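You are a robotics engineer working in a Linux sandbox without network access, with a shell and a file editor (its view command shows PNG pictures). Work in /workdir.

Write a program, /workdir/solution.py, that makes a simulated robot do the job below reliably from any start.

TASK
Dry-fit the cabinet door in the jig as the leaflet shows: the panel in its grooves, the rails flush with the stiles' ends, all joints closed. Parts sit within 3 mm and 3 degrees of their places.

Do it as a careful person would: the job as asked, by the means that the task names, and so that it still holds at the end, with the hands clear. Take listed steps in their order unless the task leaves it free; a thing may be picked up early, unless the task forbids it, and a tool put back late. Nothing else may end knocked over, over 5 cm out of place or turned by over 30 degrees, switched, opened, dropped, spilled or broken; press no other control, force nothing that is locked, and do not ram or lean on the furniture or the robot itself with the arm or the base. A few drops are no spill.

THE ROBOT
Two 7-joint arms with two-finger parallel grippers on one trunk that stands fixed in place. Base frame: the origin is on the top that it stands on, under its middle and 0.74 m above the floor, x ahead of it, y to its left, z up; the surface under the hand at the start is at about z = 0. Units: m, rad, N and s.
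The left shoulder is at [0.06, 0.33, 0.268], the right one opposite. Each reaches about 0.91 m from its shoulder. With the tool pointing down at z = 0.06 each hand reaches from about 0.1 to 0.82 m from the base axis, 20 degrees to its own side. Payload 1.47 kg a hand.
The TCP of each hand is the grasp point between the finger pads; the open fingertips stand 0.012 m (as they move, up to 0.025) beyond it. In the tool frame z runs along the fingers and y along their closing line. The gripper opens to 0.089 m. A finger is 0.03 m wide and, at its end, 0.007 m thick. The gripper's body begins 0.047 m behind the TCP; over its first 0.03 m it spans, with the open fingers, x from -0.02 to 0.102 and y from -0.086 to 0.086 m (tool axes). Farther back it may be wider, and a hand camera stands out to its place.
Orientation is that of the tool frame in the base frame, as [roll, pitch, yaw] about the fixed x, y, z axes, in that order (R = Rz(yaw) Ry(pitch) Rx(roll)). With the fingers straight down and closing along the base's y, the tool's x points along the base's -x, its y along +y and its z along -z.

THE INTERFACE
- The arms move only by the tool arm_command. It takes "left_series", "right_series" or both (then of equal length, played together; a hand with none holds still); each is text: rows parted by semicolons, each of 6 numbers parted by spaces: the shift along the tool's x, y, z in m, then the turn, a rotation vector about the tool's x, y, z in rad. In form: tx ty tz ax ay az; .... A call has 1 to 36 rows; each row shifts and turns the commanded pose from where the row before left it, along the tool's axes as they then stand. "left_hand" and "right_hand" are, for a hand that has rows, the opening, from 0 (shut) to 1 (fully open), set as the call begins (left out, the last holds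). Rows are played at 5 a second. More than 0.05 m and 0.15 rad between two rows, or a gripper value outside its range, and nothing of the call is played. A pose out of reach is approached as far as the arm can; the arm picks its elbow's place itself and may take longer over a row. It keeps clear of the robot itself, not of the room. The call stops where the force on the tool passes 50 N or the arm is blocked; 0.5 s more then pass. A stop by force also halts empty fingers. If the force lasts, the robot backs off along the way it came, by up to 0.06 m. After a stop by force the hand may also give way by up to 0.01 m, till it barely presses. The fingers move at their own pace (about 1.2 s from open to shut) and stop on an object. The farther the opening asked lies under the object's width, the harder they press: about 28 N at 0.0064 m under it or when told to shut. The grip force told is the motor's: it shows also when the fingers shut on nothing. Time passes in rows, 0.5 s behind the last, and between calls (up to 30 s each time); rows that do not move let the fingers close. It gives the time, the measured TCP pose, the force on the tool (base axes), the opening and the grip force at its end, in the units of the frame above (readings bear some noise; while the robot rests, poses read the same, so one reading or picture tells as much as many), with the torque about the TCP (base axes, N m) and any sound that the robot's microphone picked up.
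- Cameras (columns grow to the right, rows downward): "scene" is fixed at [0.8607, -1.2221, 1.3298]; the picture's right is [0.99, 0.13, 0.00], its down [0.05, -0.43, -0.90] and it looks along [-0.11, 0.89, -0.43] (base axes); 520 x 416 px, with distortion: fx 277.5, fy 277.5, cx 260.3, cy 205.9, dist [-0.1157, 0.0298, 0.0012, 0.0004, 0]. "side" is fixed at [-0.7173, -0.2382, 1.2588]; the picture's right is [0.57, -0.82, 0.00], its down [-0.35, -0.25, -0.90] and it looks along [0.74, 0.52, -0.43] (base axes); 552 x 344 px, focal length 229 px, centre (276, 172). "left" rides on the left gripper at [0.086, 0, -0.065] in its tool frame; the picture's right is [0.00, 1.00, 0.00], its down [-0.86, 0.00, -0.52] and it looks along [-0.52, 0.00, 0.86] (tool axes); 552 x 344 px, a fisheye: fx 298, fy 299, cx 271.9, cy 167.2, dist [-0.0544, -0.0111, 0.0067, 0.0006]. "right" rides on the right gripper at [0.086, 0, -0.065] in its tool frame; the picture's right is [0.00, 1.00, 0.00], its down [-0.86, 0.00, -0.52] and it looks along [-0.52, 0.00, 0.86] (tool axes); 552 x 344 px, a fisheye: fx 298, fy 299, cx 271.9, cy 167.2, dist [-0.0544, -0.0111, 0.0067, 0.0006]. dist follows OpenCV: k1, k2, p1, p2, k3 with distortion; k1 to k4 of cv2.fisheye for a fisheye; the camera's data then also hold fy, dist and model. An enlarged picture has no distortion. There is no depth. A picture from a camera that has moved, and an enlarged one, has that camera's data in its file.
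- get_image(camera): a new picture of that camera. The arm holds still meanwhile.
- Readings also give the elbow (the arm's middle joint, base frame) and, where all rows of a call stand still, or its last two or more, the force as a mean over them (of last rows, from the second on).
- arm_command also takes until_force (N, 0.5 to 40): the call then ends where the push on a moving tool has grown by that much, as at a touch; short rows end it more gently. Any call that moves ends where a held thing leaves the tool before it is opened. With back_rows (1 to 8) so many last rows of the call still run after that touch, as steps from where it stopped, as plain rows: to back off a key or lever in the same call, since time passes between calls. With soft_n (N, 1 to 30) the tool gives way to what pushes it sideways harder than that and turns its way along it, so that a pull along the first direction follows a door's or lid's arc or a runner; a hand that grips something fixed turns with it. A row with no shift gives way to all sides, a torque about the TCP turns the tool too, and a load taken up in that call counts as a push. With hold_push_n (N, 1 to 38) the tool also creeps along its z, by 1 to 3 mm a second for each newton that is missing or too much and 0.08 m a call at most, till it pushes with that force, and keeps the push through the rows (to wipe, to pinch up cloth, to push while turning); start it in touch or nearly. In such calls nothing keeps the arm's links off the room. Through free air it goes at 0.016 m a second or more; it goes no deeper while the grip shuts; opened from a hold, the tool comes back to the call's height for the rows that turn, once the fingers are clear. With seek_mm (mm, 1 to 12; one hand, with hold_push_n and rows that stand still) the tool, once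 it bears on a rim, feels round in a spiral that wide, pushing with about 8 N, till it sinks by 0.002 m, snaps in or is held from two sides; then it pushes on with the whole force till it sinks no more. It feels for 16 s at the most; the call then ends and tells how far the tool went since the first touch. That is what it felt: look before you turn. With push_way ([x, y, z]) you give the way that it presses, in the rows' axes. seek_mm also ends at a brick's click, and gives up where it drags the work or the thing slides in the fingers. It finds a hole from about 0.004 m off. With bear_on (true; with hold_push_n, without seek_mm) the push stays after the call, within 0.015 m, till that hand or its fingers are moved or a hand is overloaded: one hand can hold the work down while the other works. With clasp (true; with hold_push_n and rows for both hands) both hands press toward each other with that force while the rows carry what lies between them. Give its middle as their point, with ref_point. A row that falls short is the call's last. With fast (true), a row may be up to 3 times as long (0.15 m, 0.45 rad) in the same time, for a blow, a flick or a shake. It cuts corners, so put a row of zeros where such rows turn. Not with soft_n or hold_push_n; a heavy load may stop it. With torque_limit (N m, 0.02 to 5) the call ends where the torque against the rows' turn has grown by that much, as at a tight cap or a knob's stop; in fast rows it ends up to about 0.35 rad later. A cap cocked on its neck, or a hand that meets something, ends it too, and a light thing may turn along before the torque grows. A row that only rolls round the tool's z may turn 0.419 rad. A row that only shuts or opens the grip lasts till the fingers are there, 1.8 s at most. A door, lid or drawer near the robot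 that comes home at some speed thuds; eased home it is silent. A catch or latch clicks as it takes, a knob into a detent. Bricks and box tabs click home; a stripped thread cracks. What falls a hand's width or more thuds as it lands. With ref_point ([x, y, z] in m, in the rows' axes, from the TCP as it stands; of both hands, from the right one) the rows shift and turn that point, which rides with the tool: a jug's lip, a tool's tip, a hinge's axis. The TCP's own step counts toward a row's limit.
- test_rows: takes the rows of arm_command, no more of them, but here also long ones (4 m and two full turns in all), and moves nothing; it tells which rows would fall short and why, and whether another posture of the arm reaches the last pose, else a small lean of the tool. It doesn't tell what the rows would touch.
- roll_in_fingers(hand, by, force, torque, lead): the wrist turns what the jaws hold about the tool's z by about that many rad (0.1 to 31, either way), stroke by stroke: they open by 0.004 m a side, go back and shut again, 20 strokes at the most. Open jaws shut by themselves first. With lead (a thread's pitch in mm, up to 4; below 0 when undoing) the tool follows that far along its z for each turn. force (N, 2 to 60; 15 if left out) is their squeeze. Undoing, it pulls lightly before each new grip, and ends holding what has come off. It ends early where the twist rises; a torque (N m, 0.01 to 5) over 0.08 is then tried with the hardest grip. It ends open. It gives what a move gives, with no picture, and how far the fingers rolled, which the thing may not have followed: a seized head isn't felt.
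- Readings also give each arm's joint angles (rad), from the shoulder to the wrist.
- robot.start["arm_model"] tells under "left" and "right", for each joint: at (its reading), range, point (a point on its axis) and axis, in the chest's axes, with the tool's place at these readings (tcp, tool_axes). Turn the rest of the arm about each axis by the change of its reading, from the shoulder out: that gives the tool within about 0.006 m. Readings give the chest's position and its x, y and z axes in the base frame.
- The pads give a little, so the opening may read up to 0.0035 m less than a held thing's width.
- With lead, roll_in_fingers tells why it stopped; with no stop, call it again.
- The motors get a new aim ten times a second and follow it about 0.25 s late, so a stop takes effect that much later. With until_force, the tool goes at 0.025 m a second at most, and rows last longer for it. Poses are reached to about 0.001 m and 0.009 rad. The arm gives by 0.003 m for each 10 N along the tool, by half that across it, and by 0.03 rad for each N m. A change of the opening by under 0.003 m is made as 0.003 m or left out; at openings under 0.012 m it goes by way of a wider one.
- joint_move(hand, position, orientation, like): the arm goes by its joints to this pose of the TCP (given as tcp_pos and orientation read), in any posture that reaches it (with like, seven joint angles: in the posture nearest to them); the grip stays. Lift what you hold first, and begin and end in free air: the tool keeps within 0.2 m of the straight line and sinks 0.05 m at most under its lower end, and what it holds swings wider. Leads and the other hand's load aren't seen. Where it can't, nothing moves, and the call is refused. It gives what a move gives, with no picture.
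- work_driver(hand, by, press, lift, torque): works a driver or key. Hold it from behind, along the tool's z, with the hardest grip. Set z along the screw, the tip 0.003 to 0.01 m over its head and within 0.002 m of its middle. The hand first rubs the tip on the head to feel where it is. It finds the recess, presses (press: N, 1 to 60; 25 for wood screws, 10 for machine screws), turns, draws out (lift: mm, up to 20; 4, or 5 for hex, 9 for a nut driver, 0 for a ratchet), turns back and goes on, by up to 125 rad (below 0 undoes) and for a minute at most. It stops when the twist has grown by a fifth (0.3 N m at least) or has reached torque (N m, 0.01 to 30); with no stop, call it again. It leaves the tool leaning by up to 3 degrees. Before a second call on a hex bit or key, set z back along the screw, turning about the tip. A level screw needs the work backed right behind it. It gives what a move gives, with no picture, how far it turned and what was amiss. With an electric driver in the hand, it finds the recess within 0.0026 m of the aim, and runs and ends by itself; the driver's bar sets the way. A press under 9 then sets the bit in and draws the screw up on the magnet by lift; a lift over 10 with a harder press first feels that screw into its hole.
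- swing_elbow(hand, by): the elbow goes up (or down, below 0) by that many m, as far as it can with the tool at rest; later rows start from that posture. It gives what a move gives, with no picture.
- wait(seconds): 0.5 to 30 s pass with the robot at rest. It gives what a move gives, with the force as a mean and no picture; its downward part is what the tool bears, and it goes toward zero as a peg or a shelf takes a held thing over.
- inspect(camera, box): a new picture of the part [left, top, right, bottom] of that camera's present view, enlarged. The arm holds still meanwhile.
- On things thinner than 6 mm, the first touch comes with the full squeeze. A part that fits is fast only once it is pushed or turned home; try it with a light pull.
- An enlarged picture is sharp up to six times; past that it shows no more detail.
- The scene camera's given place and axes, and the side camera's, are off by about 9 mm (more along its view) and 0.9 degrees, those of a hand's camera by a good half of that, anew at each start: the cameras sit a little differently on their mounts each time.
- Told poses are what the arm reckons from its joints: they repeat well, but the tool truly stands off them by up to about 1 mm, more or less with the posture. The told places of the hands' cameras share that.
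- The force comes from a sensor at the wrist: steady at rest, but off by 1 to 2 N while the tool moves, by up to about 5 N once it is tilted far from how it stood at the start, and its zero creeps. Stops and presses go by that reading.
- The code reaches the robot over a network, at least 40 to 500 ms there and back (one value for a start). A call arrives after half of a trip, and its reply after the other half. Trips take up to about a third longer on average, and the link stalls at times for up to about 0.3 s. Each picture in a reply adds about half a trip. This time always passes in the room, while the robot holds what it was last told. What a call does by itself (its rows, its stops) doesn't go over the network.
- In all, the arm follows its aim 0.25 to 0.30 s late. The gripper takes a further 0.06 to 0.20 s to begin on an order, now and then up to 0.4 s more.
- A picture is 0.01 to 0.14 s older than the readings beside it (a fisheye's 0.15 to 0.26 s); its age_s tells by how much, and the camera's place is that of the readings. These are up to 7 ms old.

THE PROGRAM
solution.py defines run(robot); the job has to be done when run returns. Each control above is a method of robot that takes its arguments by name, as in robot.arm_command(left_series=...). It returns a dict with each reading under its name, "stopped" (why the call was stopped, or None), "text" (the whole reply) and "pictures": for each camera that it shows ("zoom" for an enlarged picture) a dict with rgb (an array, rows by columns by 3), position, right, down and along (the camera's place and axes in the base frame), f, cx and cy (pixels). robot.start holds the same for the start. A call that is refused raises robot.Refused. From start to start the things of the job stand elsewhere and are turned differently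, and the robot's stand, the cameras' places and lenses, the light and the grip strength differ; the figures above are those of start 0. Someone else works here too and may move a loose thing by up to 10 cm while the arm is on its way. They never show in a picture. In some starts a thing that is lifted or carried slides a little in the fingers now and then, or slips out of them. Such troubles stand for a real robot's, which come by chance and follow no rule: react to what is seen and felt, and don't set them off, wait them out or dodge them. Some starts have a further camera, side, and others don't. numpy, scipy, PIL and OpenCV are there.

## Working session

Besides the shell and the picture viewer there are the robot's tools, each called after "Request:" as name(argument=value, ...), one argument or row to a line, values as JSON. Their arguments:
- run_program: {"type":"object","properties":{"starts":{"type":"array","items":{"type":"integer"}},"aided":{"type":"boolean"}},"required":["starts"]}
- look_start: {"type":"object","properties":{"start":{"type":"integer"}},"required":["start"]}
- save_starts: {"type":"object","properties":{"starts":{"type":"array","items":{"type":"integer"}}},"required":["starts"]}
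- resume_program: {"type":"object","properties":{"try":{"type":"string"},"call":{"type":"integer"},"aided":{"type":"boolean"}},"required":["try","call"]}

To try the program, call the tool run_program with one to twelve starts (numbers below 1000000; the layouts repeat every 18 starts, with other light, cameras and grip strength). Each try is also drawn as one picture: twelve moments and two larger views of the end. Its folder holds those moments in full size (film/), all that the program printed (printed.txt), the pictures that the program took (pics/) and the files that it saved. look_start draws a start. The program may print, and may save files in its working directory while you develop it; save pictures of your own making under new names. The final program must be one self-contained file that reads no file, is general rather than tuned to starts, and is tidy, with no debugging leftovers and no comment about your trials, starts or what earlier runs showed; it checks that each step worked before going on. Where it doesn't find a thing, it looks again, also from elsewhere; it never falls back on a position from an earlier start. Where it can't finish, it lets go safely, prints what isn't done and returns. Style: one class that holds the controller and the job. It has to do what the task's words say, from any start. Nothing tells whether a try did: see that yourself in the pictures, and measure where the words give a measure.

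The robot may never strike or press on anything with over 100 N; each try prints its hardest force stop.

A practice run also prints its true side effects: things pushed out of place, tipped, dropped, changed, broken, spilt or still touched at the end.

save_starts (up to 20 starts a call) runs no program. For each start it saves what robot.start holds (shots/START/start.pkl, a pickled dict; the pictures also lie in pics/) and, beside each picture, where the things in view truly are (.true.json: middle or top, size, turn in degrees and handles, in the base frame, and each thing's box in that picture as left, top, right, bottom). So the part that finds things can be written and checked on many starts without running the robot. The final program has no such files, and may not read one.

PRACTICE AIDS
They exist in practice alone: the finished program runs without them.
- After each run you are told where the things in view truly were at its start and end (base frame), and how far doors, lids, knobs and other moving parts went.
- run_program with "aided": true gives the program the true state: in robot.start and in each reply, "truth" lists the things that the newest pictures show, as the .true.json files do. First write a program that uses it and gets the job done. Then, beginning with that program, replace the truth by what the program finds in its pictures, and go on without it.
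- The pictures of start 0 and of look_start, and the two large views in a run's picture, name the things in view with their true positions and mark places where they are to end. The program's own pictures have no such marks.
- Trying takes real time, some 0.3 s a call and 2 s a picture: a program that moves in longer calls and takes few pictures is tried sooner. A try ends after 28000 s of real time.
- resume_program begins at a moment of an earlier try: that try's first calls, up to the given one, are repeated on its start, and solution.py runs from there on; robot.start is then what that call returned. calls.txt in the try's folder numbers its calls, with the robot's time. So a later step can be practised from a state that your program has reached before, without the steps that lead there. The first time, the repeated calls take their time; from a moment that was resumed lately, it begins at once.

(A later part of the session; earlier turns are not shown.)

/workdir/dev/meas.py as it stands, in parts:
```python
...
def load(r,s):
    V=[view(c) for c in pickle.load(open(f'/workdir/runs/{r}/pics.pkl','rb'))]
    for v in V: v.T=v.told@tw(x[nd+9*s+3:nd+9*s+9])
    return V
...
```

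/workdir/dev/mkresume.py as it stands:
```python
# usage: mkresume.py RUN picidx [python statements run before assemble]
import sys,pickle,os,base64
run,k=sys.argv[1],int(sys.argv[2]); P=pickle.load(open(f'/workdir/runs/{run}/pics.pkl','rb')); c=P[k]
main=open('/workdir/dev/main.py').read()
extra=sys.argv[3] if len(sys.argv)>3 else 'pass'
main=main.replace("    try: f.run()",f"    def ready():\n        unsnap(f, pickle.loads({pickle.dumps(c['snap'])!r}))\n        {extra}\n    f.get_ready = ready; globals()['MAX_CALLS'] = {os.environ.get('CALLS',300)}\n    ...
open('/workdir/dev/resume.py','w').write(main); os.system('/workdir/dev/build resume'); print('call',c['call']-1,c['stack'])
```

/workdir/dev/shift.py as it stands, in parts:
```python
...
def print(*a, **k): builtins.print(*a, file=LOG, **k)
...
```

```bash
cd /workdir && CALLS=900 dev/py dev/mkresume.py 045_start322 25 && sed -n 470,661p src/60_handle.py
```

```text
call 290 ['<module>', 'run', 'run', 'assemble', 'fill', 'examine', 'views_of']
            return False
        _, berth, stroke = min(options, key=lambda option: option[0])
        hand, up, out = stroke.hand, berth.edge[:3, 1], berth.edge[:3, 2]
        print('   stand up', hand, berth.pose[:3, 3], round(berth.away, 3), out, stroke.tools[0][:3, 0], round(stroke.cost))  #D
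        tare = self.touch_down(part, stroke)
        to_go = [1, berth.away + 0.01]
        while to_go[-1] < to_go[-2] - 0.001:
            self.play(hand, [frame(0.002 * (up + out)) @ self.tool(hand)])
            self.feel(hand, [frame(-(to_go[-1] + 0.008) * out) @ self.tool(hand)], 0.001, 3)
            self.feel(hand, [frame(-0.005 * up) @ self.tool(hand)], 0.0005, 3)
            to_go.append((self.tool(hand) - stroke.tools[1])[:3, 3] @ out)
        print('   shoves', np.round(to_go, 4))  #D
        if abs(to_go[-1]) > 0.005:
            raise RuntimeError('the panel does not come flush with the jig')
        end = frame((stroke.tools[-1] - stroke.tools[1])[:3, 3]) @ self.tool(hand)
        t0 = self.tool(hand)  #D
        print('   home', mm(inverse(stroke.tools[1]) @ t0))  #D
        angles = 0, 0, 0.03, *np.linspace(0.1, np.arccos(0.0035 / self.SPAN), 13)
        rays = [np.cos(angle) * out + np.sin(angle) * up for angle in angles]
        for ray, next_ray in zip(rays, rays[1:]):
            push = (self.force(hand) - tare) @ ray
            print('   arc', round(push, 1), np.round((self.state[hand + '_contact_force'] - tare) @ berth.edge[:3, :3], 1), np.round(1000 * ((self.tool(hand) - t0)[:3, 3] @ berth.edge[:3, :3] + [0, 0, self.SPAN]), 1), self.picture(hand, self.tool(hand)[:3, 3] - [0, 0, 0.03], 0.4) and '')  #D
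            if push < 1 and ray[2] > 0.6:
                # The panel's end has slid up from the fingertips and now leans on the fingers' sides.
                if not self.feel(hand, [frame(0.012 * out) @ end], 0.002, 5):
                    self.feel(hand, [end], 0.0007, 5)
                self.play(hand, [frame(0.008 * out) @ self.tool(hand)], 0.003)
                break
            give = np.clip((push - 5 - 3 * ray[2] ** 4) / 5000, -0.001, 0.001)
            self.play(hand, [frame(self.SPAN * (next_ray - ray) + give * next_ray) @ self.tool(hand)], 0.003)
        print('   end', self.force(hand) - tare, mm(inverse(end) @ self.tool(hand)), self.picture(hand, self.tool(hand)[:3, 3] - [0, 0, 0.03], 0.5) and '')  #D
        self.play(hand, [frame(0.008 * up), frame(0.004 * out + 0.06 * up)] @ self.tool(hand), 0.002)
        return True

    # ------------------------------------------------------------------ building the door

    def watch(self, hand):
        """Bring a camera to where it sees the door's face."""
        own_side = unit(np.array([0.25, 1 if hand == 'left' else -1, 0]))
        ways = [frame(turn=[0, 0, yaw])[:3, 0] for yaw in np.arange(24) * np.pi / 12]
        offsets = np.array([way * reach + [0, 0, height] for way in ways for reach, height in ((0.33, 0.19), (0.27, 0.25))])
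        merits = np.abs(offsets @ self.change_of_view() @ self.jig.pose[:3, 1]) + 0.6 * offsets @ own_side
        if not self.aim(hand, self.jig.pose[:3, 3] + [0, 0, 0.11], offsets[np.argsort(-merits)]):
            raise RuntimeError(f'the {hand} hand cannot get a view of the door')

    def door_views(self, working=None):
        """Pictures from both hands, tied to the jig. A working hand looks down past its fingers."""
        views = [self.picture(hand, (self.tool(hand) @ frame([0, 0, 0.08]))[:3, 3], 0.55) if hand == working
                 else self.picture(hand, self.jig.pose[:3, 3] + [0, 0, 0.11], 0.45)
                 for hand in sorted(self.arms, key=lambda hand: hand != working)]
        others = self.things(self.jig) + [arm.load for arm in self.arms.values() if arm.load]
        self.adjust([self.jig], views, [(view, self.IN_VIEW) for view in views], (10, 8, 6, 4, 3, 2, 2), others)
        print(f'(jig {self.support(self.jig, views, others):.2f})', end='')  #D
        if self.support(self.jig, views, others) < 0.75 * self.jig.quality:
            self.glimpse_jig(views)
            self.clear_hands()
            self.find_jig('right')
            raise RuntimeError('the jig was no longer where it had been')
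        return views

    def glimpse_jig(self, views):
        """Tell roughly where the jig has gone, so that the hands can be cleared without meeting it."""
        for view in views:
            view.pose = np.eye(4)
        shifts, loads = np.arange(-0.112, 0.12, 0.007), [arm.load for arm in self.arms.values() if arm.load]
        places, seen = self.jig.pose @ self.places(shifts, shifts, np.arange(-0.3, 0.31, 0.05)), Record(**vars(self.jig))
        if self.search(seen, views, places, self.ON_BENCH, loads) > 0.45:
            self.jig.pose = seen.pose
            self.lay_out_seats()
        print('   glimpse', round(self.support(seen, views, loads), 2), motion(seen.pose)[[0, 1, 5]])  #D

    def gauge(self, hand):
        """Measure where the held part is, against the jig and in the fingers."""
        part = self.arms[hand].load
        part.pose = self.tool(hand) @ part.in_hand
        views = self.door_views(hand)
        tool = self.camera(views[0]) @ inverse(views[0].told @ views[0].arm.mount.pose) @ self.tool(hand)
        part.pose = tool @ part.in_hand
        quality = self.search(part, views, self.slips(part), self.IN_GRIP, self.things())
        print('   gauge', round(quality, 2), [round(float(self.support(self.jig, [v], [part, *self.fitted])), 2) for v in views], 'slip', mm(inverse(tool @ part.in_hand) @ part.pose), end=' ')  #D
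        if quality < 0.4:
            raise RuntimeError(f'the {part.kind.name} is not to be seen in the hand')
        part.in_hand = inverse(tool) @ part.pose
        for turn in part.kind.confused[1:2]:
            twin = Record(shape=part.shape, pose=part.pose @ turn)
            self.adjust([twin], views, [(twin, self.IN_GRIP)], (4, 3, 2, 2), self.things())
            part.doubt += self.evidence(twin, views, self.things()) - self.evidence(part, views, self.things())
            if part.doubt > 20:
                raise RuntimeError(f"the {part.kind.name}'s groove faces the wrong way")

    def line_up(self, hand, goal):
        """Move the held part till the pictures show it at the goal. Returns the tool's pose for that."""
        part = self.arms[hand].load
        for _ in range(5):
            self.gauge(hand)
            print('off', mm(inverse(goal) @ part.pose))  #D
            miss = length(moved(goal - part.pose, part.shape.corners)).max()
            aim = goal @ inverse(part.pose) @ self.tool(hand)
            way = [frame([0, 0, max(part.pose[2, 3] - goal[2, 3], 0)]) @ aim, aim]
            self.need_room(hand, way)
            if self.feel(hand, way, 0.003, 6):
                self.play(hand, [frame([0, 0, 0.008]) @ self.tool(hand)], 0.003)
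            elif miss < 0.003:
                return aim
        raise RuntimeError(f'the {part.kind.name} does not come into line')

    def lower(self, hand, seat, goal):
        """Lower the held part till it sits in its seat; where it lands on an edge, try beside that."""
        for x, y in ((0, 0), (0, 0), (0, 1), (0, -1), (1, 0), (-1, 0)):
            beside = frame(self.jig.pose[:3, :2] @ [x, y] * 0.0012) @ goal
            for height in seat.stages:
                tool = frame([0, 0, -height]) @ self.line_up(hand, frame([0, 0, height]) @ beside)
            for level in [*np.arange(0.004, height - 0.005, 0.025)[::-1], -0.005]:
                if self.feel(hand, [frame([0, 0, level]) @ tool], 0.0015, 8):
                    break
            print('   lower', x, y, mm(inverse(tool) @ self.tool(hand)), self.state[hand + '_contact_force'], self.state[hand + '_torque'], bool(self.state['stopped']))  #D
            short = self.tool(hand)[2, 3] - tool[2, 3]
            if short > 0.0015:
                self.gauge(hand)
                short = moved(self.arms[hand].load.pose - goal, seat.kind.shape.corners)[:, 2].max() - 0.001
                print('short', round(short * 1000, 1))  #D
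            if short <= 0.0015:
                return
            self.rise(hand)
            self.relooks += 1
            self.watch(self.OTHER[hand])
        raise RuntimeError(f'the {seat.name} does not go in')

    def set_in(self, seat, hold):
        """Carry the held part over its seat, line it up under the other hand's eye, lower it and let go."""
        hand, part = hold.hand, self.arms[hold.hand].load
        self.travel(hand, hold.postures[-1])
        self.watch(self.OTHER[hand])
        self.lower(hand, seat, hold.goal)
        self.note_door(seat, part)
        self.release(hand, hold.openings[-1], 0.045)
        self.rise(hand)
        self.grip(hand, 0.089)
        if self.misfits(self.door_views(hand), self.seats_to_check()):
            self.check_door()

    def note_door(self, seat, part):
        """Note that a part sits in a seat, or none."""
        seat.part = part
        if part:
            part.pose = seat.pose
        self.fitted = [seat.part for seat in self.seats if seat.part]
        self.door_height = max([0.11] + [moved(part.pose, part.shape.corners)[:, 2].max() for part in self.fitted])

    def seats_to_check(self):
        """The filled seats, but for the panel's once the frame hides its edges."""
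        framed = self.panel if self.seats[-1].part else None
        return [seat for seat in self.seats if seat.part and seat.kind is not framed]

    def misfits(self, views, seats):
        """Those of the seats whose part the pictures do not show in its place.

        Closed joints show no edge, so a part's height is judged by what rests on it, if anything does.
        """
        misfits = []
        for seat in seats:
            shape, others = Record(**vars(seat.kind.shape)), self.things(seat.part)
            for other in others:
                free = self.depth(other.shape, moved(inverse(other.pose) @ seat.pose, shape.points)) > 0.0008
                shape.points, shape.ways = shape.points[free], shape.ways[free]
            seen = Record(shape=shape, pose=seat.pose)
            covered = any(part.pose[2, 3] > seat.pose[2, 3] + 0.03 for part in self.fitted)
            leeway = self.IN_GRIP / 3 * (np.eye(6)[0] if covered else 1)
            self.adjust([seen], views, [(seen, leeway)], (6, 5, 4, 3, 2, 2), others)
            along, _, up = (moved(seen.pose - seat.pose, shape.corners) @ self.jig.pose[:3, :3]).T
            print('   check', seat.name, round(self.support(seen, views, others), 2), mm(inverse(seat.pose) @ seen.pose))  #D
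            shown = self.support(seen, views, others) > (0.33 if covered else 0.52)
            if not shown or abs(along.mean()) > 0.0022 or up.max() > 0.003:
                misfits.append(seat)
        return misfits

    def check_door(self):
        """Look at the door from both sides. A part that two looks show off its seat has to be found and fitted anew."""
        doubtful = self.seats_to_check()
        for _ in range(2):
            for hand in self.arms:
                self.park(hand)
            for hand in self.arms:
                self.watch(hand)
            doubtful = self.misfits(self.door_views(), doubtful)
            if not doubtful:
                return
            self.relooks += 1
        for seat in doubtful:
            self.note_door(seat, None)
            self.last_seen = seat.pose[:2, 3]
        self.check_door()  # what those parts were thought to cover can now be judged in full
```

Request:
resume_program(
  try="runs/045_start322",
  call=290,
)

```text
start 322: the program ran to its end; ended at 1826 s after 513 calls; force stops 0; side effects: none; picture: runs/048_start322/film.png
truly, at the start (base frame, m): door jig middle [0.455, 0.062, 0.055], turned 92.0 degrees; grooved stile middle [0.435, -0.13, 0.029], turned -2.0 degrees; tenoned rail middle [0.36, 0.395, 0.047], turned -65.0 degrees; tenoned rail middle [0.588, 0.302, 0.047], turned -149.0 degrees; thin door panel middle [0.44, 0.372, 0.056], turned 90.0 degrees; grooved stile middle [0.485, -0.311, 0.038], turned 166.0 degrees; rail board middle [0.485, 0.372, 0.012], turned 90.0 degrees; leaflet middle [0.177, -0.046, 0.133], turned 87.0 degrees
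truly, at the end (base frame, m): door jig middle [0.555, 0.065, 0.055], turned 93.0 degrees; grooved stile middle [0.555, 0.064, 0.049], turned 93.0 degrees; tenoned rail middle [0.56, -0.027, 0.115], turned 93.0 degrees; tenoned rail middle [0.549, 0.156, 0.115], turned -87.0 degrees; thin door panel middle [0.555, 0.064, 0.114], turned 93.0 degrees; grooved stile middle [0.555, 0.066, 0.182], turned -87.0 degrees; rail board middle [0.488, 0.372, 0.012], turned 91.0 degrees; stile board middle [0.494, -0.277, 0.011], turned 76.0 degrees
67 Setback: the jig was no longer where it had been.
The door is dry-fitted.
```

```bash
cd /workdir && cp -r src backup/src_049 && dev/build shift
```

```text
(no output)
```

Request:
run_program(
  starts=[332,333,334,335,336,337,338,339],
)

```text
start 332: the program ran to its end; ended at 2504 s after 1004 calls; force stops 0; side effects: none; picture: runs/049_start332/film.png
truly, at the start (base frame, m): door jig middle [0.499, 0.01, 0.055], turned 126.0 degrees; grooved stile middle [0.542, -0.356, 0.029], turned 179.0 degrees; tenoned rail middle [0.628, 0.252, 0.047], turned 96.0 degrees; tenoned rail middle [0.406, 0.293, 0.047], turned 24.0 degrees; thin door panel middle [0.432, 0.387, 0.056], turned 112.0 degrees; grooved stile middle [0.47, -0.284, 0.038], turned -177.0 degrees; leaflet middle [0.208, 0.033, 0.133], turned 89.0 degrees; stile board middle [0.468, -0.249, 0.011], turned 93.0 degrees; rail board middle [0.473, 0.404, 0.012], turned 112.0 degrees
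truly, at the end (base frame, m): door jig middle [0.499, 0.01, 0.055], turned 126.0 degrees; grooved stile middle [0.499, 0.01, 0.049], turned -54.0 degrees; tenoned rail middle [0.553, -0.063, 0.115], turned 126.0 degrees; tenoned rail middle [0.445, 0.084, 0.115], turned -54.0 degrees; thin door panel middle [0.499, 0.01, 0.114], turned 126.0 degrees; grooved stile middle [0.499, 0.01, 0.182], turned 126.0 degrees; rail board middle [0.473, 0.404, 0.012], turned 112.0 degrees; stile board middle [0.468, -0.249, 0.011], turned 93.0 degrees
!! shifted 0 [ 0.06   -0.0003]
282 Setback: the jig was no longer where it had been.
334 Setback: the stile slipped out of the right hand.
441 Setback: the rail slipped out of the left hand.
!! shifted 1 [0.0432 0.0902]
622 Setback: the jig was no longer where it had been.
The door is dry-fitted.

start 333: the program ran to its end; ended at 6247 s after 2705 calls; force stops 0; side effects: door rail a on the floor; picture: runs/049_start333/film.png
truly, at the start (base frame, m): door jig middle [0.478, 0.121, 0.055], turned 172.0 degrees; grooved stile middle [0.551, -0.152, 0.035], turned 46.0 degrees; tenoned rail middle [0.531, 0.495, 0.047], turned -42.0 degrees; tenoned rail middle [0.357, 0.276, 0.015], turned 1.0 degrees; thin door panel middle [0.418, 0.355, 0.056], turned 90.0 degrees; grooved stile middle [0.524, -0.296, 0.038], turned 175.0 degrees; leaflet middle [0.197, 0.014, 0.133], turned 92.0 degrees; stile board middle [0.527, -0.261, 0.011], turned 85.0 degrees; rail board middle [0.463, 0.355, 0.012], turned 90.0 degrees
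truly, at the end (base frame, m): door jig middle [0.478, 0.121, 0.055], turned 172.0 degrees; grooved stile middle [0.479, 0.121, 0.049], turned -8.0 degrees; tenoned rail middle [1.094, -0.828, -0.73], turned 30.0 degrees; tenoned rail middle [0.569, 0.108, 0.115], turned 171.0 degrees; thin door panel middle [0.418, 0.355, 0.056], turned 90.0 degrees; grooved stile middle [0.524, -0.296, 0.038], turned 175.0 degrees; rail board middle [0.463, 0.355, 0.012], turned 90.0 degrees; stile board middle [0.527, -0.261, 0.011], turned 85.0 degrees
truly, parts that move: work light head turns from 0 (shut) to 60 (open) degrees: 0 at the start, 0 to 0 on the way, 0 at the end
!! shifted 1 [-0.0001 -0.012 ]
396 Setback: the rail slipped out of the left hand.
429 Setback: the jig was no longer where it had been.
680 Setback: the rail is no longer where it was.
899 Setback: the rail is no longer where it was.
1579 Setback: no rail can be grasped.
1874 Setback: no rail can be grasped.
2130 Setback: no rail can be grasped.
2443 Setback: no rail can be grasped.
2690 Setback: no rail can be grasped.
Giving up: no rail can be grasped. Not done: second rail, panel, top stile, the last

start 334: the program ran to its end; ended at 1906 s after 813 calls; force stops 0; side effects: none; picture: runs/049_start334/film.png
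truly, at the start (base frame, m): door jig middle [0.551, 0.03, 0.055], turned -65.0 degrees; grooved stile middle [0.482, -0.264, 0.038], turned -160.0 degrees; tenoned rail middle [0.363, 0.28, 0.047], turned -108.0 degrees; tenoned rail middle [0.495, 0.459, 0.047], turned -151.0 degrees; thin door panel middle [0.443, 0.351, 0.056], turned 86.0 degrees; grooved stile middle [0.506, -0.329, 0.038], turned -160.0 degrees; leaflet middle [0.206, -0.017, 0.133], turned 86.0 degrees; stile board middle [0.494, -0.296, 0.011], turned 110.0 degrees
truly, at the end (base frame, m): door jig middle [0.551, 0.03, 0.055], turned -65.0 degrees; grooved stile middle [0.551, 0.03, 0.049], turned -65.0 degrees; tenoned rail middle [0.591, -0.053, 0.115], turned 115.0 degrees; tenoned rail middle [0.512, 0.113, 0.115], turned -65.0 degrees; thin door panel middle [0.551, 0.03, 0.114], turned -65.0 degrees; grooved stile middle [0.552, 0.03, 0.182], turned -65.0 degrees; rail board middle [0.488, 0.348, 0.012], turned 86.0 degrees; stile board middle [0.494, -0.295, 0.011], turned 110.0 degrees
!! shifted 3 [0.0123 0.0274]
498 Setback: the jig was no longer where it had been.
!! shifted 4 [-0.0574 -0.0175]
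725 Setback: the jig was no longer where it had been.
The door is dry-fitted.

start 335: the program ran to its end; ended at 2322 s after 1007 calls; force stops 0; side effects: none; picture: runs/049_start335/film.png
truly, at the start (base frame, m): 
truly, at the end (base frame, m): door jig middle [0.548, 0.066, 0.055], turned -64.0 degrees; grooved stile middle [0.548, 0.067, 0.049], turned -63.0 degrees; tenoned rail middle [0.589, -0.016, 0.115], turned 117.0 degrees; tenoned rail middle [0.507, 0.148, 0.115], turned -64.0 degrees; thin door panel middle [0.548, 0.066, 0.114], turned -64.0 degrees; grooved stile middle [0.548, 0.067, 0.182], turned -64.0 degrees; rail board middle [0.494, 0.367, 0.012], turned 86.0 degrees; stile board middle [0.517, -0.296, 0.011], turned 94.0 degrees
!! shifted 0 [0.0354 0.0484]
292 Setback: the jig was no longer where it had been.
347 Setback: the stile slipped out of the right hand.
487 Setback: the rail slipped out of the left hand.
632 Setback: the rail slipped out of the right hand.
!! shifted 2 [0.0266 0.0138]
736 Setback: the jig was no longer where it had been.
The door is dry-fitted.

start 336: the program ran to its end; ended at 6404 s after 2603 calls; force stops 0; side effects: none; picture: runs/049_start336/film.png
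truly, at the start (base frame, m): door jig middle [0.526, -0.018, 0.055], turned 176.0 degrees; grooved stile middle [0.524, -0.247, 0.038], turned -180.0 degrees; tenoned rail middle [0.567, 0.222, 0.047], turned 179.0 degrees; tenoned rail middle [0.599, 0.528, 0.01], turned -45.0 degrees; thin door panel middle [0.425, 0.409, 0.056], turned 85.0 degrees; grooved stile middle [0.524, -0.317, 0.038], turned -180.0 degrees; stile board middle [0.524, -0.282, 0.011], turned 90.0 degrees; leaflet middle [0.196, -0.036, 0.133], turned 81.0 degrees
truly, at the end (base frame, m): door jig middle [0.526, -0.018, 0.055], turned 176.0 degrees; grooved stile middle [0.526, -0.018, 0.049], turned 176.0 degrees; tenoned rail middle [0.618, -0.024, 0.115], turned 176.0 degrees; tenoned rail middle [0.435, -0.012, 0.115], turned -4.0 degrees; thin door panel middle [0.526, -0.018, 0.114], turned -4.0 degrees; grooved stile middle [0.526, -0.018, 0.182], turned 176.0 degrees; stile board middle [0.524, -0.28, 0.011], turned 90.0 degrees; rail board middle [0.47, 0.407, 0.012], turned 86.0 degrees
!! shifted 3 [-0.0168 -0.0249]
414 Setback: the panel slipped out of the left hand.
   drag left board [ 0.465  0.406 -0.   ] to [0.465 0.546] -0.0 2 [ 0. -0. -1.] 0.048
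   drag right panel [0.411 0.118 0.012] to [0.45 0.16] 0.0 2 [-0.  -0.4 -0.9] 0.0 8
   nudged None [-0.3 0.2 -0.9|-3 1 2]
   drag left panel [0.442 0.144 0.003] to [0.552 0.107] 0.73 10 [-0.1 -0.1 -1. ] 0.08
   drag left panel [0.526 0.148 0.003] to [0.552 0.107] 0.32 5 [-0.1  0.  -1. ] 0.069
   drag left panel [0.549 0.049 0.031] to [0.55 0.12] 0.0 2 [-0.1 -0.6 -0.8] 0.08 2
   drag left panel [0.55  0.051 0.03 ] to [0.55 0.12] -0.0 2 [-0.1 -0.6 -0.8] 0.08 2
   drag left panel [0.55  0.051 0.03 ] to [0.55 0.12] 0.0 2 [-0.1 -0.5 -0.8] 0.08 2
   drag left panel [0.55  0.053 0.03 ] to [0.55 0.12] 0.0 2 [-0.1 -0.5 -0.8] 0.08 2
   drag left panel [0.55  0.054 0.029] to [0.55 0.12] 0.0 2 [-0.1 -0.5 -0.8] 0.08 2
   drag left panel [0.55  0.057 0.029] to [0.55 0.12] -0.0 2 [-0.1 -0.5 -0.9] 0.08 1
   drag left panel [0.549 0.059 0.028] to [0.55 0.12] -0.0 2 [-0.  -0.5 -0.9] 0.08 2
   drag left panel [0.549 0.059 0.027] to [0.55 0.12] 0.0 2 [-0.  -0.5 -0.9] 0.08 2
   drag left panel [0.549 0.059 0.028] to [0.55 0.12] -0.0 2 [-0.  -0.5 -0.9] 0.08 2
   drag left panel [0.548 0.058 0.028] to [0.55 0.12] -0.0 2 [-0.  -0.5 -0.9] 0.08 2
   drag left panel [0.548 0.059 0.028] to [0.55 0.12] 0.0 2 [-0.  -0.5 -0.9] 0.08 2
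   drag left panel [0.548 0.059 0.028] to [0.55 0.12] -0.0 2 [-0.  -0.5 -0.9] 0.08 2
   drag left panel [0.548 0.059 0.028] to [0.55 0.12] 0.0 2 [-0.  -0.5 -0.9] 0.08 2
   drag left panel [0.548 0.059 0.028] to [0.55 0.12] 0.0 2 [-0.  -0.5 -0.9] 0.08 2
   drag left panel [0.548 0.06  0.028] to [0.55 0.12] 0.0 2 [-0.  -0.5 -0.9] 0.08 2
   drag left panel [0.548 0.06  0.028] to [0.55 0.12] 0.0 2 [-0.  -0.5 -0.9] 0.08 2
   drag left panel [0.547 0.06  0.027] to [0.55 0.12] 0.0 2 [-0.  -0.5 -0.9] 0.08 2
   drag left panel [0.548 0.06  0.027] to [0.55 0.12] 0.0 2 [-0.  -0.5 -0.9] 0.08 2
   drag left panel [0.548 0.061 0.028] to [0.55 0.12] 0.0 2 [-0.  -0.5 -0.9] 0.08 2
   drag left panel [0.549 0.068 0.013] to [0.55 0.12] 0.0 2 [-0.1 -0.3 -1. ] 0.08 1
   drag left panel [0.55  0.075 0.013] to [0.55 0.12] 0.0 2 [-0.1 -0.1 -1. ] 0.08 1
!! shifted 4 [-0.0002  0.012 ]
2440 Setback: the jig was no longer where it had been.
The door is dry-fitted.
<354><355><356><357>   drag left board [ 0.464  0.545 -0.   ] to [0.465 0.406] 0.0 2

start 337: the program ran to its end; ended at 1905 s after 915 calls; force stops 0; side effects: none; picture: runs/049_start337/film.png
truly, at the start (base frame, m): 
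truly, at the end (base frame, m): door jig middle [0.515, -0.064, 0.055], turned -2.0 degrees; grooved stile middle [0.516, -0.064, 0.049], turned 178.0 degrees; tenoned rail middle [0.424, -0.06, 0.115], turned -2.0 degrees; tenoned rail middle [0.607, -0.068, 0.115], turned 178.0 degrees; thin door panel middle [0.516, -0.064, 0.114], turned -2.0 degrees; grooved stile middle [0.515, -0.064, 0.182], turned 178.0 degrees; rail board middle [0.482, 0.379, 0.012], turned 86.0 degrees; stile board middle [0.478, -0.289, 0.011], turned 96.0 degrees
!! shifted 1 [0.01   0.0067]
374 Setback: the jig was no longer where it had been.
!! shifted 2 [-0.0168 -0.0248]
628 Setback: the jig was no longer where it had been.
The door is dry-fitted.

start 338: the program ran to its end; ended at 2451 s after 990 calls; force stops 0; side effects: none; picture: runs/049_start338/film.png
truly, at the start (base frame, m): door jig middle [0.455, 0.03, 0.055], turned 117.0 degrees; grooved stile middle [0.518, -0.376, 0.033], turned 19.0 degrees; tenoned rail middle [0.373, 0.409, 0.047], turned -56.0 degrees; tenoned rail middle [0.475, 0.237, 0.015], turned 140.0 degrees; thin door panel middle [0.445, 0.36, 0.056], turned 90.0 degrees; grooved stile middle [0.523, -0.279, 0.038], turned 173.0 degrees; leaflet middle [0.186, -0.047, 0.133], turned 86.0 degrees; rail board middle [0.49, 0.36, 0.012], turned 90.0 degrees; stile board middle [0.528, -0.244, 0.011], turned 83.0 degrees
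truly, at the end (base frame, m): door jig middle [0.455, 0.03, 0.055], turned 117.0 degrees; grooved stile middle [0.455, 0.031, 0.049], turned 117.0 degrees; tenoned rail middle [0.497, -0.052, 0.115], turned 117.0 degrees; tenoned rail middle [0.413, 0.112, 0.115], turned -63.0 degrees; thin door panel middle [0.456, 0.029, 0.114], turned -63.0 degrees; grooved stile middle [0.455, 0.03, 0.182], turned -63.0 degrees; rail board middle [0.489, 0.36, 0.012], turned 91.0 degrees; stile board middle [0.527, -0.244, 0.011], turned 84.0 degrees
!! shifted 0 [ 0.0068 -0.0292]
355 Setback: the jig was no longer where it had been.
!! shifted 4 [ 0.0989 -0.0151]
877 Setback: the jig was no longer where it had been.
The door is dry-fitted.

start 339: the program ran to its end; ended at 6918 s after 3000 calls; force stops 0; side effects: door rail a on the floor; picture: runs/049_start339/film.png
truly, at the start (base frame, m): 
truly, at the end (base frame, m): door jig middle [0.525, 0.055, 0.055], turned -123.0 degrees; grooved stile middle [0.525, 0.056, 0.049], turned -123.0 degrees; tenoned rail middle [1.282, 0.209, -0.711], turned -77.0 degrees; tenoned rail middle [0.575, 0.133, 0.115], turned -123.0 degrees; thin door panel middle [0.417, 0.391, 0.056], turned 75.0 degrees; grooved stile middle [0.485, -0.374, 0.038], turned 178.0 degrees; leaflet middle [0.222, -0.011, 0.133], turned 92.0 degrees; stile board middle [0.486, -0.339, 0.011], turned 88.0 degrees; rail board middle [0.464, 0.378, 0.012], turned 75.0 degrees
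!! shifted 1 [-0.03    0.0002]
382 Setback: the rail slipped out of the left hand.
1148 Setback: no rail can be grasped.
1389 Setback: no rail can be grasped.
1626 Setback: no rail can be grasped.
1954 Setback: no rail can be grasped.
2311 Setback: no rail can be grasped.
2659 Setback: no rail can be grasped.
2937 Setback: no rail can be grasped.
<365><366><367>!! call limit
```

```bash
cd /workdir && for r in 333 339; do echo == $r; grep -n "" runs/049_start$r/log.txt | cut -c1-210 | awk -F: '/first rail/ && !s {s=1} s && n<22 {print; n++}'; done
```

```text
== 333
25:362 first rail l w19 o[45, 45] t[  0   0 -17] lean0 c5 None
26:<39>   sight left 0.8 [0.3 0.2 0.2|0 -0 0]
27:<40>   sight left 0.88 [-0.1 0.2 0.0|-0 -0 0]
28:   gripped 0.0187 [0.3, -0.6, 0.4] [-0.5 0.0 1.2|4 1 1]
29:   weight rail 0.5 False
30:!! shifted 1 [-0.0001 -0.012 ]
31:!! 396 arm_command stopped in row 5 (left hand): the held thing left the tool; the commanded pose is now the measured one [0.887, 0.99, -0.777, 1.173, -0.358, 1.948, 2.323]
32:396 Setback: the rail slipped out of the left hand.
33:<41><42>(jig 0.44)   glimpse 0.58 [ 0.4789  0.1223 -0.1456]
34:<43><44><45><46>calibrate right 0.84 [ 0.4792  0.1217 -0.1478] [0.5 0.3 5.3|-7 -8 13]
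35:429 Setback: the jig was no longer where it had been.
36:<47><48>(jig 0.76)   check bottom stile 0.81 [0.5 -0.0 -0.8|0 -1 0]
37:<49><50><51><52>   find panel [0.77, 0.76, 0.76]
38:   find rail [0.75, 0.75, 0.75]
39:   find rail [0.28, 0.25]
40:<53><54><55><56>   find panel [0.81, 0.81, 0.74]
41:   find rail [0.75, 0.75, 0.75]
42:   find rail [0.24, 0.15]
43:<57><58><59><60>   find panel [0.8, 0.8, 0.79]
44:   find rail [0.41, 0.27, 0.24]
45:<61><62><63><64>   find panel [0.79, 0.79, 0.78]
46:   find rail [0.71, 0.71, 0.71]
== 339
26:348 first rail l w19 o[45, 45] t[  0   0 -17] lean0 c4 None
27:<41>   sight left 0.81 [-0.4 0.6 0.2|0 0 0]
28:<42>   sight left 0.82 [-0.2 0.3 -0.1|-0 0 -0]
29:   gripped 0.0192 [0.1, 0.2, 0.2] [0.2 0.0 0.9|2 4 -0]
30:   weight rail 0.3 False
31:!! shifted 1 [-0.03    0.0002]
32:<43><44>(jig 0.28)   glimpse 0.64 [0.5258 0.0546 0.9986]
33:382 Setback: the rail slipped out of the left hand.
34:<45><46>(jig 0.79)   check bottom stile 0.71 [-0.2 0.5 -0.2|-1 3 -0]
35:<47><48><49><50>   find panel [0.74, 0.74, 0.69]
36:   find rail [0.79, 0.79, 0.78]
37:   find rail [0.5, 0.32, 0.31]
38:<51><52><53><54>   find panel [0.74, 0.64, 0.42]
39:   find rail [0.8, 0.75, 0.73]
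40:   find rail [0.5, 0.33, 0.31]
41:<55><56><57><58>   find panel [0.73, 0.73, 0.67]
42:   find rail [0.82, 0.82, 0.82]
43:   find rail [0.44, 0.29, 0.25]
44:<59><60><61><62>   find panel [0.65, 0.62, 0.54]
45:   find rail [0.82, 0.82, 0.81]
46:   find rail [0.47, 0.45, 0.34]
47:<63><64><65><66>   find rail [0.32, 0.23]
```

```bash
cd /workdir && sed -n 1,215p src/60_handle.py
```

```text
    # ------------------------------------------------------------------ handling parts

    def check_grips(self):
        for hand, arm in self.arms.items():
            if arm.load and self.state[hand + '_grip_width'] < arm.load.grasp.width - 0.005:
                name, arm.load, self.last_seen = arm.load.kind.name, None, self.tool(hand)[:2, 3]
                raise RuntimeError(f'the {name} slipped out of the {hand} hand')

    def grip(self, hand, opening):
        """Set the fingers and wait for them."""
        self.play(hand, [self.tool(hand)], opening=opening)

    def feel(self, hand, poses, step=0.005, force=8):
        """Move slowly and stop at a touch. Returns whether there was one."""
        return bool(self.play(hand, poses, step, until_force=force))

    def clearance(self, hand, poses):
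        """The least room that the arm has on rows from its present posture through these poses."""
        postures = self.predict(hand, self.joints(hand), self.line([self.tool(hand), *poses]))
        return -np.inf if postures is None else self.gaps(hand, postures, low=True).min()

    def need_room(self, hand, poses):
        if self.clearance(hand, poses) < 0.006:
            raise RuntimeError(f'the {hand} arm has no room to work')

    def force(self, hand):
        self.state = self.at_rest = self.robot.wait(seconds=0.5)
        return np.array(self.state[hand + '_contact_force'])

    @staticmethod
    def slips(part):
        """The poses to which a part may have slid or swung between the fingers that hold it."""
        pivot, shifts = frame(part.grasp.touch, part.grasp.pose[:3, :3]), np.linspace(-0.024, 0.024, 13)
        moves = np.tile([frame(turn=[0, angle, 0]) for angle in np.linspace(-0.6, 0.6, 31)], (13, 13, 1, 1, 1))
        moves[..., 0, 3], moves[..., 2, 3] = shifts[:, None, None], shifts[:, None]
        return part.pose @ pivot @ moves.reshape(-1, 4, 4) @ inverse(pivot)

    def sight(self, hand, part):
        """Correct a part's pose by what the hand that is to take it sees."""
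        views, others = [self.picture(hand, part.pose[:3, 3], 0.55)], self.things(part)
        before = part.pose  #D
        if self.arms[self.OTHER[hand]].load is part:
            self.search(part, views, self.slips(part), self.LOOSE / 2, others)
        else:
            self.adjust([part], views, [(part, self.AT_HAND)], (8, 6, 4, 3, 2, 2), others)
        print('   sight', hand, round(self.support(part, views, others), 2), mm(inverse(before) @ part.pose))  #D
        if self.support(part, views, others) < 0.45:
            raise RuntimeError(f'the {part.kind.name} is no longer where it was')

    def take(self, part, hold, posture):
        """Go to a part, looking at it on the way, and close the fingers on it."""
        def way_in():
            self.sight(hand, part)
            way = [part.pose @ grasp.pose @ frame([0, 0, -back]) for back in (0.06, 0)]
            self.need_room(hand, way)
            return way

        hand, grasp = hold.hand, hold.grasp
        self.travel(hand, posture)
        came = [self.tool(hand)]
        try:
            if self.feel(hand, way_in()[:1]):
                raise RuntimeError(f'something is in the way to the {part.kind.name}')
            came.append(self.tool(hand))
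            before, tool = way_in()
            self.grip(hand, hold.openings[0])
            part.tare = self.force(hand)
            self.feel(hand, [before, tool], 0.003, 6)
            if length(self.tool(hand)[:3, 3] - tool[:3, 3]) > 0.005:
                raise RuntimeError(f'the fingers do not get round the {part.kind.name}')
            self.grip(hand, 0)
            print('   gripped', self.state[hand + '_grip_width'], self.state[hand + '_contact_force'], mm(inverse(tool) @ self.tool(hand)))  #D
            if not -0.0045 < self.state[hand + '_grip_width'] - grasp.width < 0.003:
                self.grip(hand, hold.openings[0])
                raise RuntimeError(f'the fingers missed the {part.kind.name}')
        except RuntimeError:
            self.feel(hand, came[::-1], force=20)
            raise
        finally:
            self.forget(part)
        part.grasp, part.in_hand, part.doubt, self.arms[hand].load = grasp, inverse(grasp.pose), 0, part

    def release(self, hand, opening, back):
        """Let go of what a hand holds and draw the fingers off it."""
        self.arms[hand].load = None
        self.grip(hand, opening)
        self.play(hand, [self.tool(hand) @ frame([0, 0, -back])], 0.008)

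    def rise(self, hand):
        """Go up till the hand and its load are over the work. An empty hand goes aslant where its elbow needs that."""
        for _ in range(3):
            middles, radii = self.body(hand, self.joints(hand))
            lifts = np.arange(0, 0.25, 0.005)
            room = np.min([self.distance(box, middles[0, 6] + lifts[:, None, None] * [0, 0, 1]) - radii[6]
                           for box in self.work_space()], (0, 2))
            lift, now = lifts[np.argmax(room > 0.025)], self.hand(hand)
            straight, *aslant = ([frame([0, 0, min(lift, 0.04)]) @ now.pose, frame([out, 0, lift]) @ now.pose]
                                 for out in ((0,) if self.arms[hand].load else (0, 0.04, 0.08, 0.12, -0.05)))
            ways = [straight] + [way for way in aslant
                                 if self.room_between(now.shape, self.line(way), self.things()) > 0.01]
            if not lift or not self.feel(hand, max(ways, key=lambda way: min(self.clearance(hand, way), 0.015)), force=15):
                return
        raise RuntimeError(f'the {hand} hand is caught')

    def lift(self, hold):
        """Lift the part just gripped, upright so that it does not jam in a slot, and feel that nothing hangs on it."""
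        hand, part = hold.hand, self.arms[hold.hand].load
        tool = self.righting(part, part.pose) @ self.tool(hand)
        caught = self.feel(hand, [frame([0, 0, 0.001]) @ tool, frame([0, 0, 0.025]) @ tool], force=12)
        weight = (part.tare - self.force(hand))[2]
        print('   weight', part.kind.name, round(weight, 2), caught)  #D
        if caught or weight > 0.9 + 7500 * part.kind.size.prod():
            self.feel(hand, [tool])
            self.release(hand, hold.openings[0], 0.05)
            raise RuntimeError(f'something holds on to the {part.kind.name}')
        self.rise(hand)

    def fetch(self, part, giver, taker, meeting):
        """Pick a part up and, where it needs another grasp, hand it over."""
        self.park(self.OTHER[giver.hand])
        self.take(part, giver, giver.postures[0])
        part.home = part.pose
        self.lift(giver)
        if meeting:
            self.travel(giver.hand, meeting[0])
            part.pose = self.tool(giver.hand) @ part.in_hand
            self.take(part, taker, meeting[1])
            self.release(giver.hand, giver.openings[0], 0.11)
            self.grip(giver.hand, 0.089)
            self.park(giver.hand)

    def inland(self, points):
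        """How far points are from the bench's edges."""
        x, y, _ = moved(inverse(self.wall.pose), points).T
        return np.min([0.702 - x, y + 1.08, 0.143 - y], 0)

    def open_places(self, part, pose):
        """The part's pose shifted to rest on free pieces of the bench, the roomiest and nearest first."""
        spots = self.places(np.arange(0.31, 0.62, 0.02), np.arange(-0.5, 0.66, 0.02), [0])[:, :3, 3]
        shifts = spots[self.inland(spots) > 0.09] - [*pose[:2, 3], moved(pose, part.shape.corners)[:, 2].min()]
        taken = np.vstack([moved(thing.pose, thing.shape.points * scale)[:, :2]
                           for thing in self.things(part) for scale in (1, 0.5)])
        room = np.array([cdist((moved(pose, part.shape.filling) + shift)[:, :2], taken).min() for shift in shifts])
        order = np.argsort(0.15 * length(shifts) - np.minimum(room, 0.06))
        return [frame(shift) @ pose for shift in shifts[order[room[order] > 0.028]]]

    def resting_places(self, part):
        """Where a held part may be set down: where it came from, or squarely under the fingers on the free bench."""
        yield part.home
        axis = np.abs(part.in_hand[2, :3]).argmax()
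        upright = Rotation.align_vectors([0, 0, -1], part.pose[:3, axis] * part.in_hand[2, axis])[0].as_matrix()
        for yaw in (0, 1, -1, 2, -2, 3):
            pose = frame(part.pose[:3, 3], [0, 0, yaw]) @ frame(turn=upright @ part.pose[:3, :3])
            yield from self.open_places(part, pose)[:120:4]

    def put_down(self, hand):
        """Set a held part down and let go of it; for want of a better place, right under the hand."""
        part = self.arms[hand].load
        part.pose, grasp = self.tool(hand) @ part.in_hand, Record(pose=inverse(part.in_hand), width=part.grasp.width)
        for pose in self.resting_places(part):
            crowding, opening = self.crowding(grasp, pose, [self.bench, *self.things()])
            posture, cost = self.posture_for(hand, *self.way_down(part, pose, grasp))
            if crowding + cost < np.inf:
                self.travel(hand, posture)
                break
        else:
            pose, opening = frame([0, 0, -part.pose[2, 3]]) @ part.pose, grasp.width + 0.016
        self.feel(hand, [frame([0, 0, -0.01]) @ pose @ grasp.pose], 0.003, 5)
        self.last_seen = pose[:2, 3]
        self.release(hand, opening, 0.05)
        self.rise(hand)

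    # ------------------------------------------------------------------ parts that no hand can grasp

    @staticmethod
    def apart(part, pose):
        """How far a part's corners have to go at most to reach a pose, and the like pose for which that is least."""
        poses = pose @ part.kind.alike
        spans = length(moved(poses - part.pose, part.shape.corners)).max(1)
        return spans.min(), poses[spans.argmin()]

    def strokes(self, part, tools, opening, cost):
        """How either hand can come down, go through these tool poses and rise, touching nothing but the part."""
        high = frame([0, 0, self.door_height + 0.045 - tools[0][2, 3]])
        tools = [high @ tools[0], *tools, frame([0, 0, 0.08]) @ tools[-1]]
        if self.room_between(self.hand_shape(opening), self.line(tools), self.things(part)) < 0.003:
            return []
        found = [(hand, *self.posture_for(hand, *tools, other=self.arms[self.OTHER[hand]].rest)) for hand in self.arms]
        return [Record(hand=hand, posture=posture, cost=cost + effort, opening=opening, tools=tools[1:-1])
                for hand, posture, effort in found if posture is not None]

    def touch_down(self, part, stroke):
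        """Begin a stroke: come down till the fingers touch. Returns the force that the hand felt in the air."""
        hand, tool = stroke.hand, stroke.tools[0]
        self.park(self.OTHER[hand])
        self.travel(hand, stroke.posture)
        if part is not self.boards['left']:
            self.forget(part)
            self.sight(hand, part)
        self.need_room(hand, stroke.tools)
        self.grip(hand, stroke.opening)
        tare = self.force(hand)
        if not self.feel(hand, [frame([0, 0, 0.006]) @ tool], force=5):
            self.feel(hand, [frame([0, 0, -0.01]) @ tool], 0.001, 3)
        print('   touch', hand, mm(inverse(tool) @ self.tool(hand)), self.force(hand) - tare)  #D
        if self.tool(hand)[2, 3] > tool[2, 3] + 0.004:
            raise RuntimeError(f'something is in the way to the {part.kind.name}')
        return tare

    def fingertips(self, face, size):
        """Tool poses, with opening and cost, that set both fingertips on a face of this length and width."""
        for lean, bearing in itertools.product((0.1, -0.1, 0.45, -0.45, 0.8, -0.8), np.arange(8) * np.pi / 4):
            tips = frame(turn=[0, 0, bearing]) @ frame(turn=[0, np.pi + lean, 0])
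            opening = np.clip((size / (np.abs(tips[:2, 1]) + 1e-9)).min() - 0.025, 0, 0.08)
```

```bash
cd /workdir && grep -n "" runs/049_start333/log.txt | cut -c1-200 | sed -n 44,135p | grep -v "find panel\|find stile"
```

```text
44:   find rail [0.41, 0.27, 0.24]
46:   find rail [0.71, 0.71, 0.71]
47:   find rail [0.57, 0.32, 0.3]
48:<65><66><67>   examine rail 0.35 [-1.9 -6.6 1.9|-75 -8 -169]
49:680 Setback: the rail is no longer where it was.
50:<68><69>(jig 0.76)   check bottom stile 0.7 [0.5 -0.3 -0.3|1 -0 0]
52:   find rail [0.7, 0.7, 0.7]
53:   find rail [0.31, 0.31, 0.29]
55:   find rail [0.72, 0.61, 0.61]
56:   find rail [0.59, 0.54, 0.51]
57:<78><79><80>   examine rail 0.36 [1.5 10.3 2.5|29 -280 2960]
58:899 Setback: the rail is no longer where it was.
59:<81><82>(jig 0.76)   check bottom stile 0.86 [0.4 -0.1 -0.6|0 1 0]
61:   find rail [0.75, 0.74, 0.74]
62:   find rail [0.29, 0.26, 0.21]
64:   find rail [0.75, 0.75, 0.75]
65:   find rail [0.31, 0.31, 0.24]
67:   find rail [0.77, 0.74, 0.73]
68:   find rail [0.37, 0.32, 0.12]
69:<95><96><97><98>   find rail [0.32, 0.24, 0.21]
71:   find rail [0.49, 0.34, 0.32]
72:<103><104><105><106>   find rail [0.32, 0.27, 0.26]
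74:   find rail [0.4, 0.28, 0.21]
76:   find rail [0.26, 0.16]
78:   find rail [0.16, 0.0]
79:<119><120><121>   examine rail 0.84 [-0.4 0.5 -0.2|3 -2 7]
80:1233 first rail r w57 o[83] t[ 0 -5 19] lean11 c10 l w19 o[45] t[ 0  0 17] lean0 c2
81:<122>   sight right 0.85 [-0.5 -0.0 -1.2|0 0 0]
82:<123>   sight right 0.8 [-0.0 -0.3 -0.5|0 0 0]
83:   gripped 0.0568 [0.1, 0.1, -0.3] [-0.2 -0.2 1.1|-5 -1 3]
84:   weight rail 0.6 False
85:<124>   sight left 0.87 [-0.4 0.5 -1.4|2 6 23]
86:<125>   sight left 0.92 [-0.0 0.1 -1.3|1 -1 2]
87:   gripped 0.019 [1.3, -1.4, 2.3] [0.0 0.1 0.8|0 1 3]
88:<126><127>(jig 0.80)   gauge 0.85 [0.89, 0.73] slip [-0.4 0.1 -0.4|0 -6 1] off [-0.4 0.8 28.8|-3 -11 -4]
89:<128><129>(jig 0.80)   gauge 0.86 [0.88, 0.73] slip [0.3 -0.6 0.2|1 1 0] off [0.3 0.3 -0.2|4 1 -4]
90:<130><131>(jig 0.79)   gauge 0.87 [0.88, 0.73] slip [-0.2 -0.0 -0.1|-0 -0 0] off [0.3 0.2 34.6|3 1 5]
91:<132><133>(jig 0.78)   gauge 0.81 [0.89, 0.72] slip [-0.3 0.1 -0.4|-1 1 0] off [-0.4 -0.3 -0.5|-5 -3 -3]
92:   lower 0 0 [0.5 0.1 0.2|-1 -0 3] [0.4, 0.3, 0.9] [0.03, 0.09, 0.02] True
93:<134><135>(jig 0.81)   check bottom stile 0.75 [0.4 0.0 -0.0|-0 -0 -0]
94:   check first rail 0.78 [0.7 -0.1 -0.3|0 0 -0]
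96:   find rail [0.29, 0.27, 0.23]
97:<140><141><142><143>   find rail [0.31, 0.29]
99:   find rail [0.35, 0.26]
100:<148><149><150><151>   find rail [0.32, 0.31]
102:   find rail [0.43, 0.41, 0.4]
104:   find rail [0.0, 0.0]
106:   find rail [0.26, 0.24]
108:   find rail [0.38, 0.36]
110:   find rail [0.34, 0.27, 0.24]
111:1579 Setback: no rail can be grasped.
112:<172><173>(jig 0.78)   check bottom stile 0.65 [-1.1 -0.0 -0.0|0 -0 0]
113:   check first rail 0.69 [0.4 -0.1 -0.3|0 4 -0]
116:   find rail [0.31, 0.26]
118:   find rail [0.32, 0.31]
121:   find rail [0.3, 0.21]
123:   find rail [0.34, 0.31]
126:   find rail [0.48, 0.26]
129:   find rail [0.0, 0.0]
131:   find rail [0.42, 0.33, 0.32]
133:   find rail [0.39, 0.37, 0.36]
135:   find rail [0.3, 0.29]
```

```bash
cd /workdir && cat > dev/tr.py <<'E'
import sys,pickle,numpy as np
np.set_printoptions(precision=3,suppress=True,linewidth=200)
T=pickle.load(open(f'/workdir/runs/{sys.argv[1]}/trace.pkl','rb')); h=sys.argv[2]
for n,name,s,st in T:
    if int(sys.argv[3])<=n<=int(sys.argv[4]):
        print(n,name[:3],round(s['time_s'],1),np.array(s[h+'_tcp_pos']),np.array(s[h+'_orientation']).round(2),s[h+'_grip_width'],s[h+'_contact_force'],(s['stopped'] or '')[:30],'>'.join(st[-5:-1]))
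E
dev/py dev/tr.py 049_start339 left 368 392
```

```text
370 arm 844.5 [0.545 0.132 0.216] [ 3.14  0.   -2.14] 0.0189 [0.0, 0.4, -0.5]  gauge>door_views>clear_hands>grip
371 arm 850.0 [0.545 0.132 0.216] [ 3.14  0.   -2.14] 0.0189 [0.1, 0.3, -0.6]  clear_hands>park>travel>follow
372 arm 852.3 [0.545 0.132 0.216] [ 3.14  0.   -2.14] 0.0189 [0.2, 0.2, -0.7]  clear_hands>park>travel>follow
373 arm 857.3 [0.565 0.211 0.238] [-2.78 -0.59 -2.9 ] 0.0189 [-0.5, -0.2, -1.3]  clear_hands>put_down>travel>follow
374 swi 858.4 [0.564 0.212 0.237] [-2.77 -0.6  -2.9 ] 0.0189 [-0.6, -0.3, -1.1]  clear_hands>put_down>travel>follow
375 arm 860.4 [0.57  0.236 0.231] [-2.47 -0.76 -3.06] 0.0189 [-0.5, -0.8, -0.9]  clear_hands>put_down>travel>follow
376 swi 861.6 [0.57  0.236 0.231] [-2.47 -0.76 -3.06] 0.0189 [-0.5, -0.5, -0.8]  clear_hands>put_down>travel>follow
377 arm 863.7 [0.576 0.263 0.228] [-2.7  -1.   -2.73] 0.0189 [-0.9, -0.7, -0.9]  clear_hands>put_down>travel>follow
378 swi 864.9 [0.576 0.264 0.228] [-2.69 -1.   -2.73] 0.0189 [-0.3, -0.7, -0.8]  clear_hands>put_down>travel>follow
379 arm 869.5 [0.59  0.315 0.237] [ 2.59  0.2  -0.71] 0.0189 [-0.6, -0.1, -1.1]  clear_hands>put_down>travel>follow
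380 arm 874.2 [0.6   0.361 0.24 ] [-2.94  0.14  0.62] 0.0189 [0.1, 0.5, -1.1]  clear_hands>put_down>travel>follow
381 arm 877.1 [0.628 0.395 0.218] [ 3.13 -0.    0.21] 0.0189 [0.2, -0.1, -0.3]  clear_hands>put_down>travel>follow
382 arm 877.9 [0.628 0.395 0.216] [ 3.13 -0.    0.21] 0.0 [-0.1, 0.3, -0.2] stopped in row 1 (left hand):  door_views>clear_hands>put_down>feel
383 arm 880.2 [0.628 0.395 0.215] [ 3.13 -0.    0.21] 0.0888 [0.0, 0.2, -0.1]  run>assemble>clear_hands>grip
384 arm 882.5 [0.629 0.495 0.29 ] [-3.14  0.    0.14] 0.0888 [0.1, 0.3, -0.3]  clear_hands>park>travel>follow
385 arm 883.5 [0.63  0.495 0.29 ] [-3.14  0.    0.14] 0.0888 [0.1, 0.2, -0.2]  run>assemble>clear_hands>grip
386 arm 892.8 [0.246 0.523 0.257] [-1.55 -0.17  2.11] 0.0888 [-0.3, -0.5, -0.2]  watch>aim>travel>follow
387 arm 896.1 [0.239 0.441 0.236] [-1.59 -0.9   2.5 ] 0.0888 [-1.2, -1.1, -0.2]  watch>aim>travel>follow
388 swi 897.3 [0.239 0.44  0.236] [-1.59 -0.89  2.5 ] 0.0888 [-0.8, -1.0, -0.1]  watch>aim>travel>follow
389 arm 900.2 [0.272 0.376 0.219] [-2.01 -1.06  3.14] 0.0888 [-1.0, -0.9, 0.0]  watch>aim>travel>follow
390 swi 901.3 [0.272 0.376 0.219] [-2.01 -1.06  3.14] 0.0888 [-0.7, -0.8, 0.3]  watch>aim>travel>follow
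391 arm 906.3 [0.372 0.294 0.228] [-2.17 -0.39 -2.66] 0.0888 [-0.9, -1.2, 0.3]  watch>aim>travel>follow
392 arm 908.1 [0.39  0.277 0.256] [-2.07 -0.17 -2.64] 0.0888 [-0.9, -0.8, 0.9]  watch>aim>travel>follow
```

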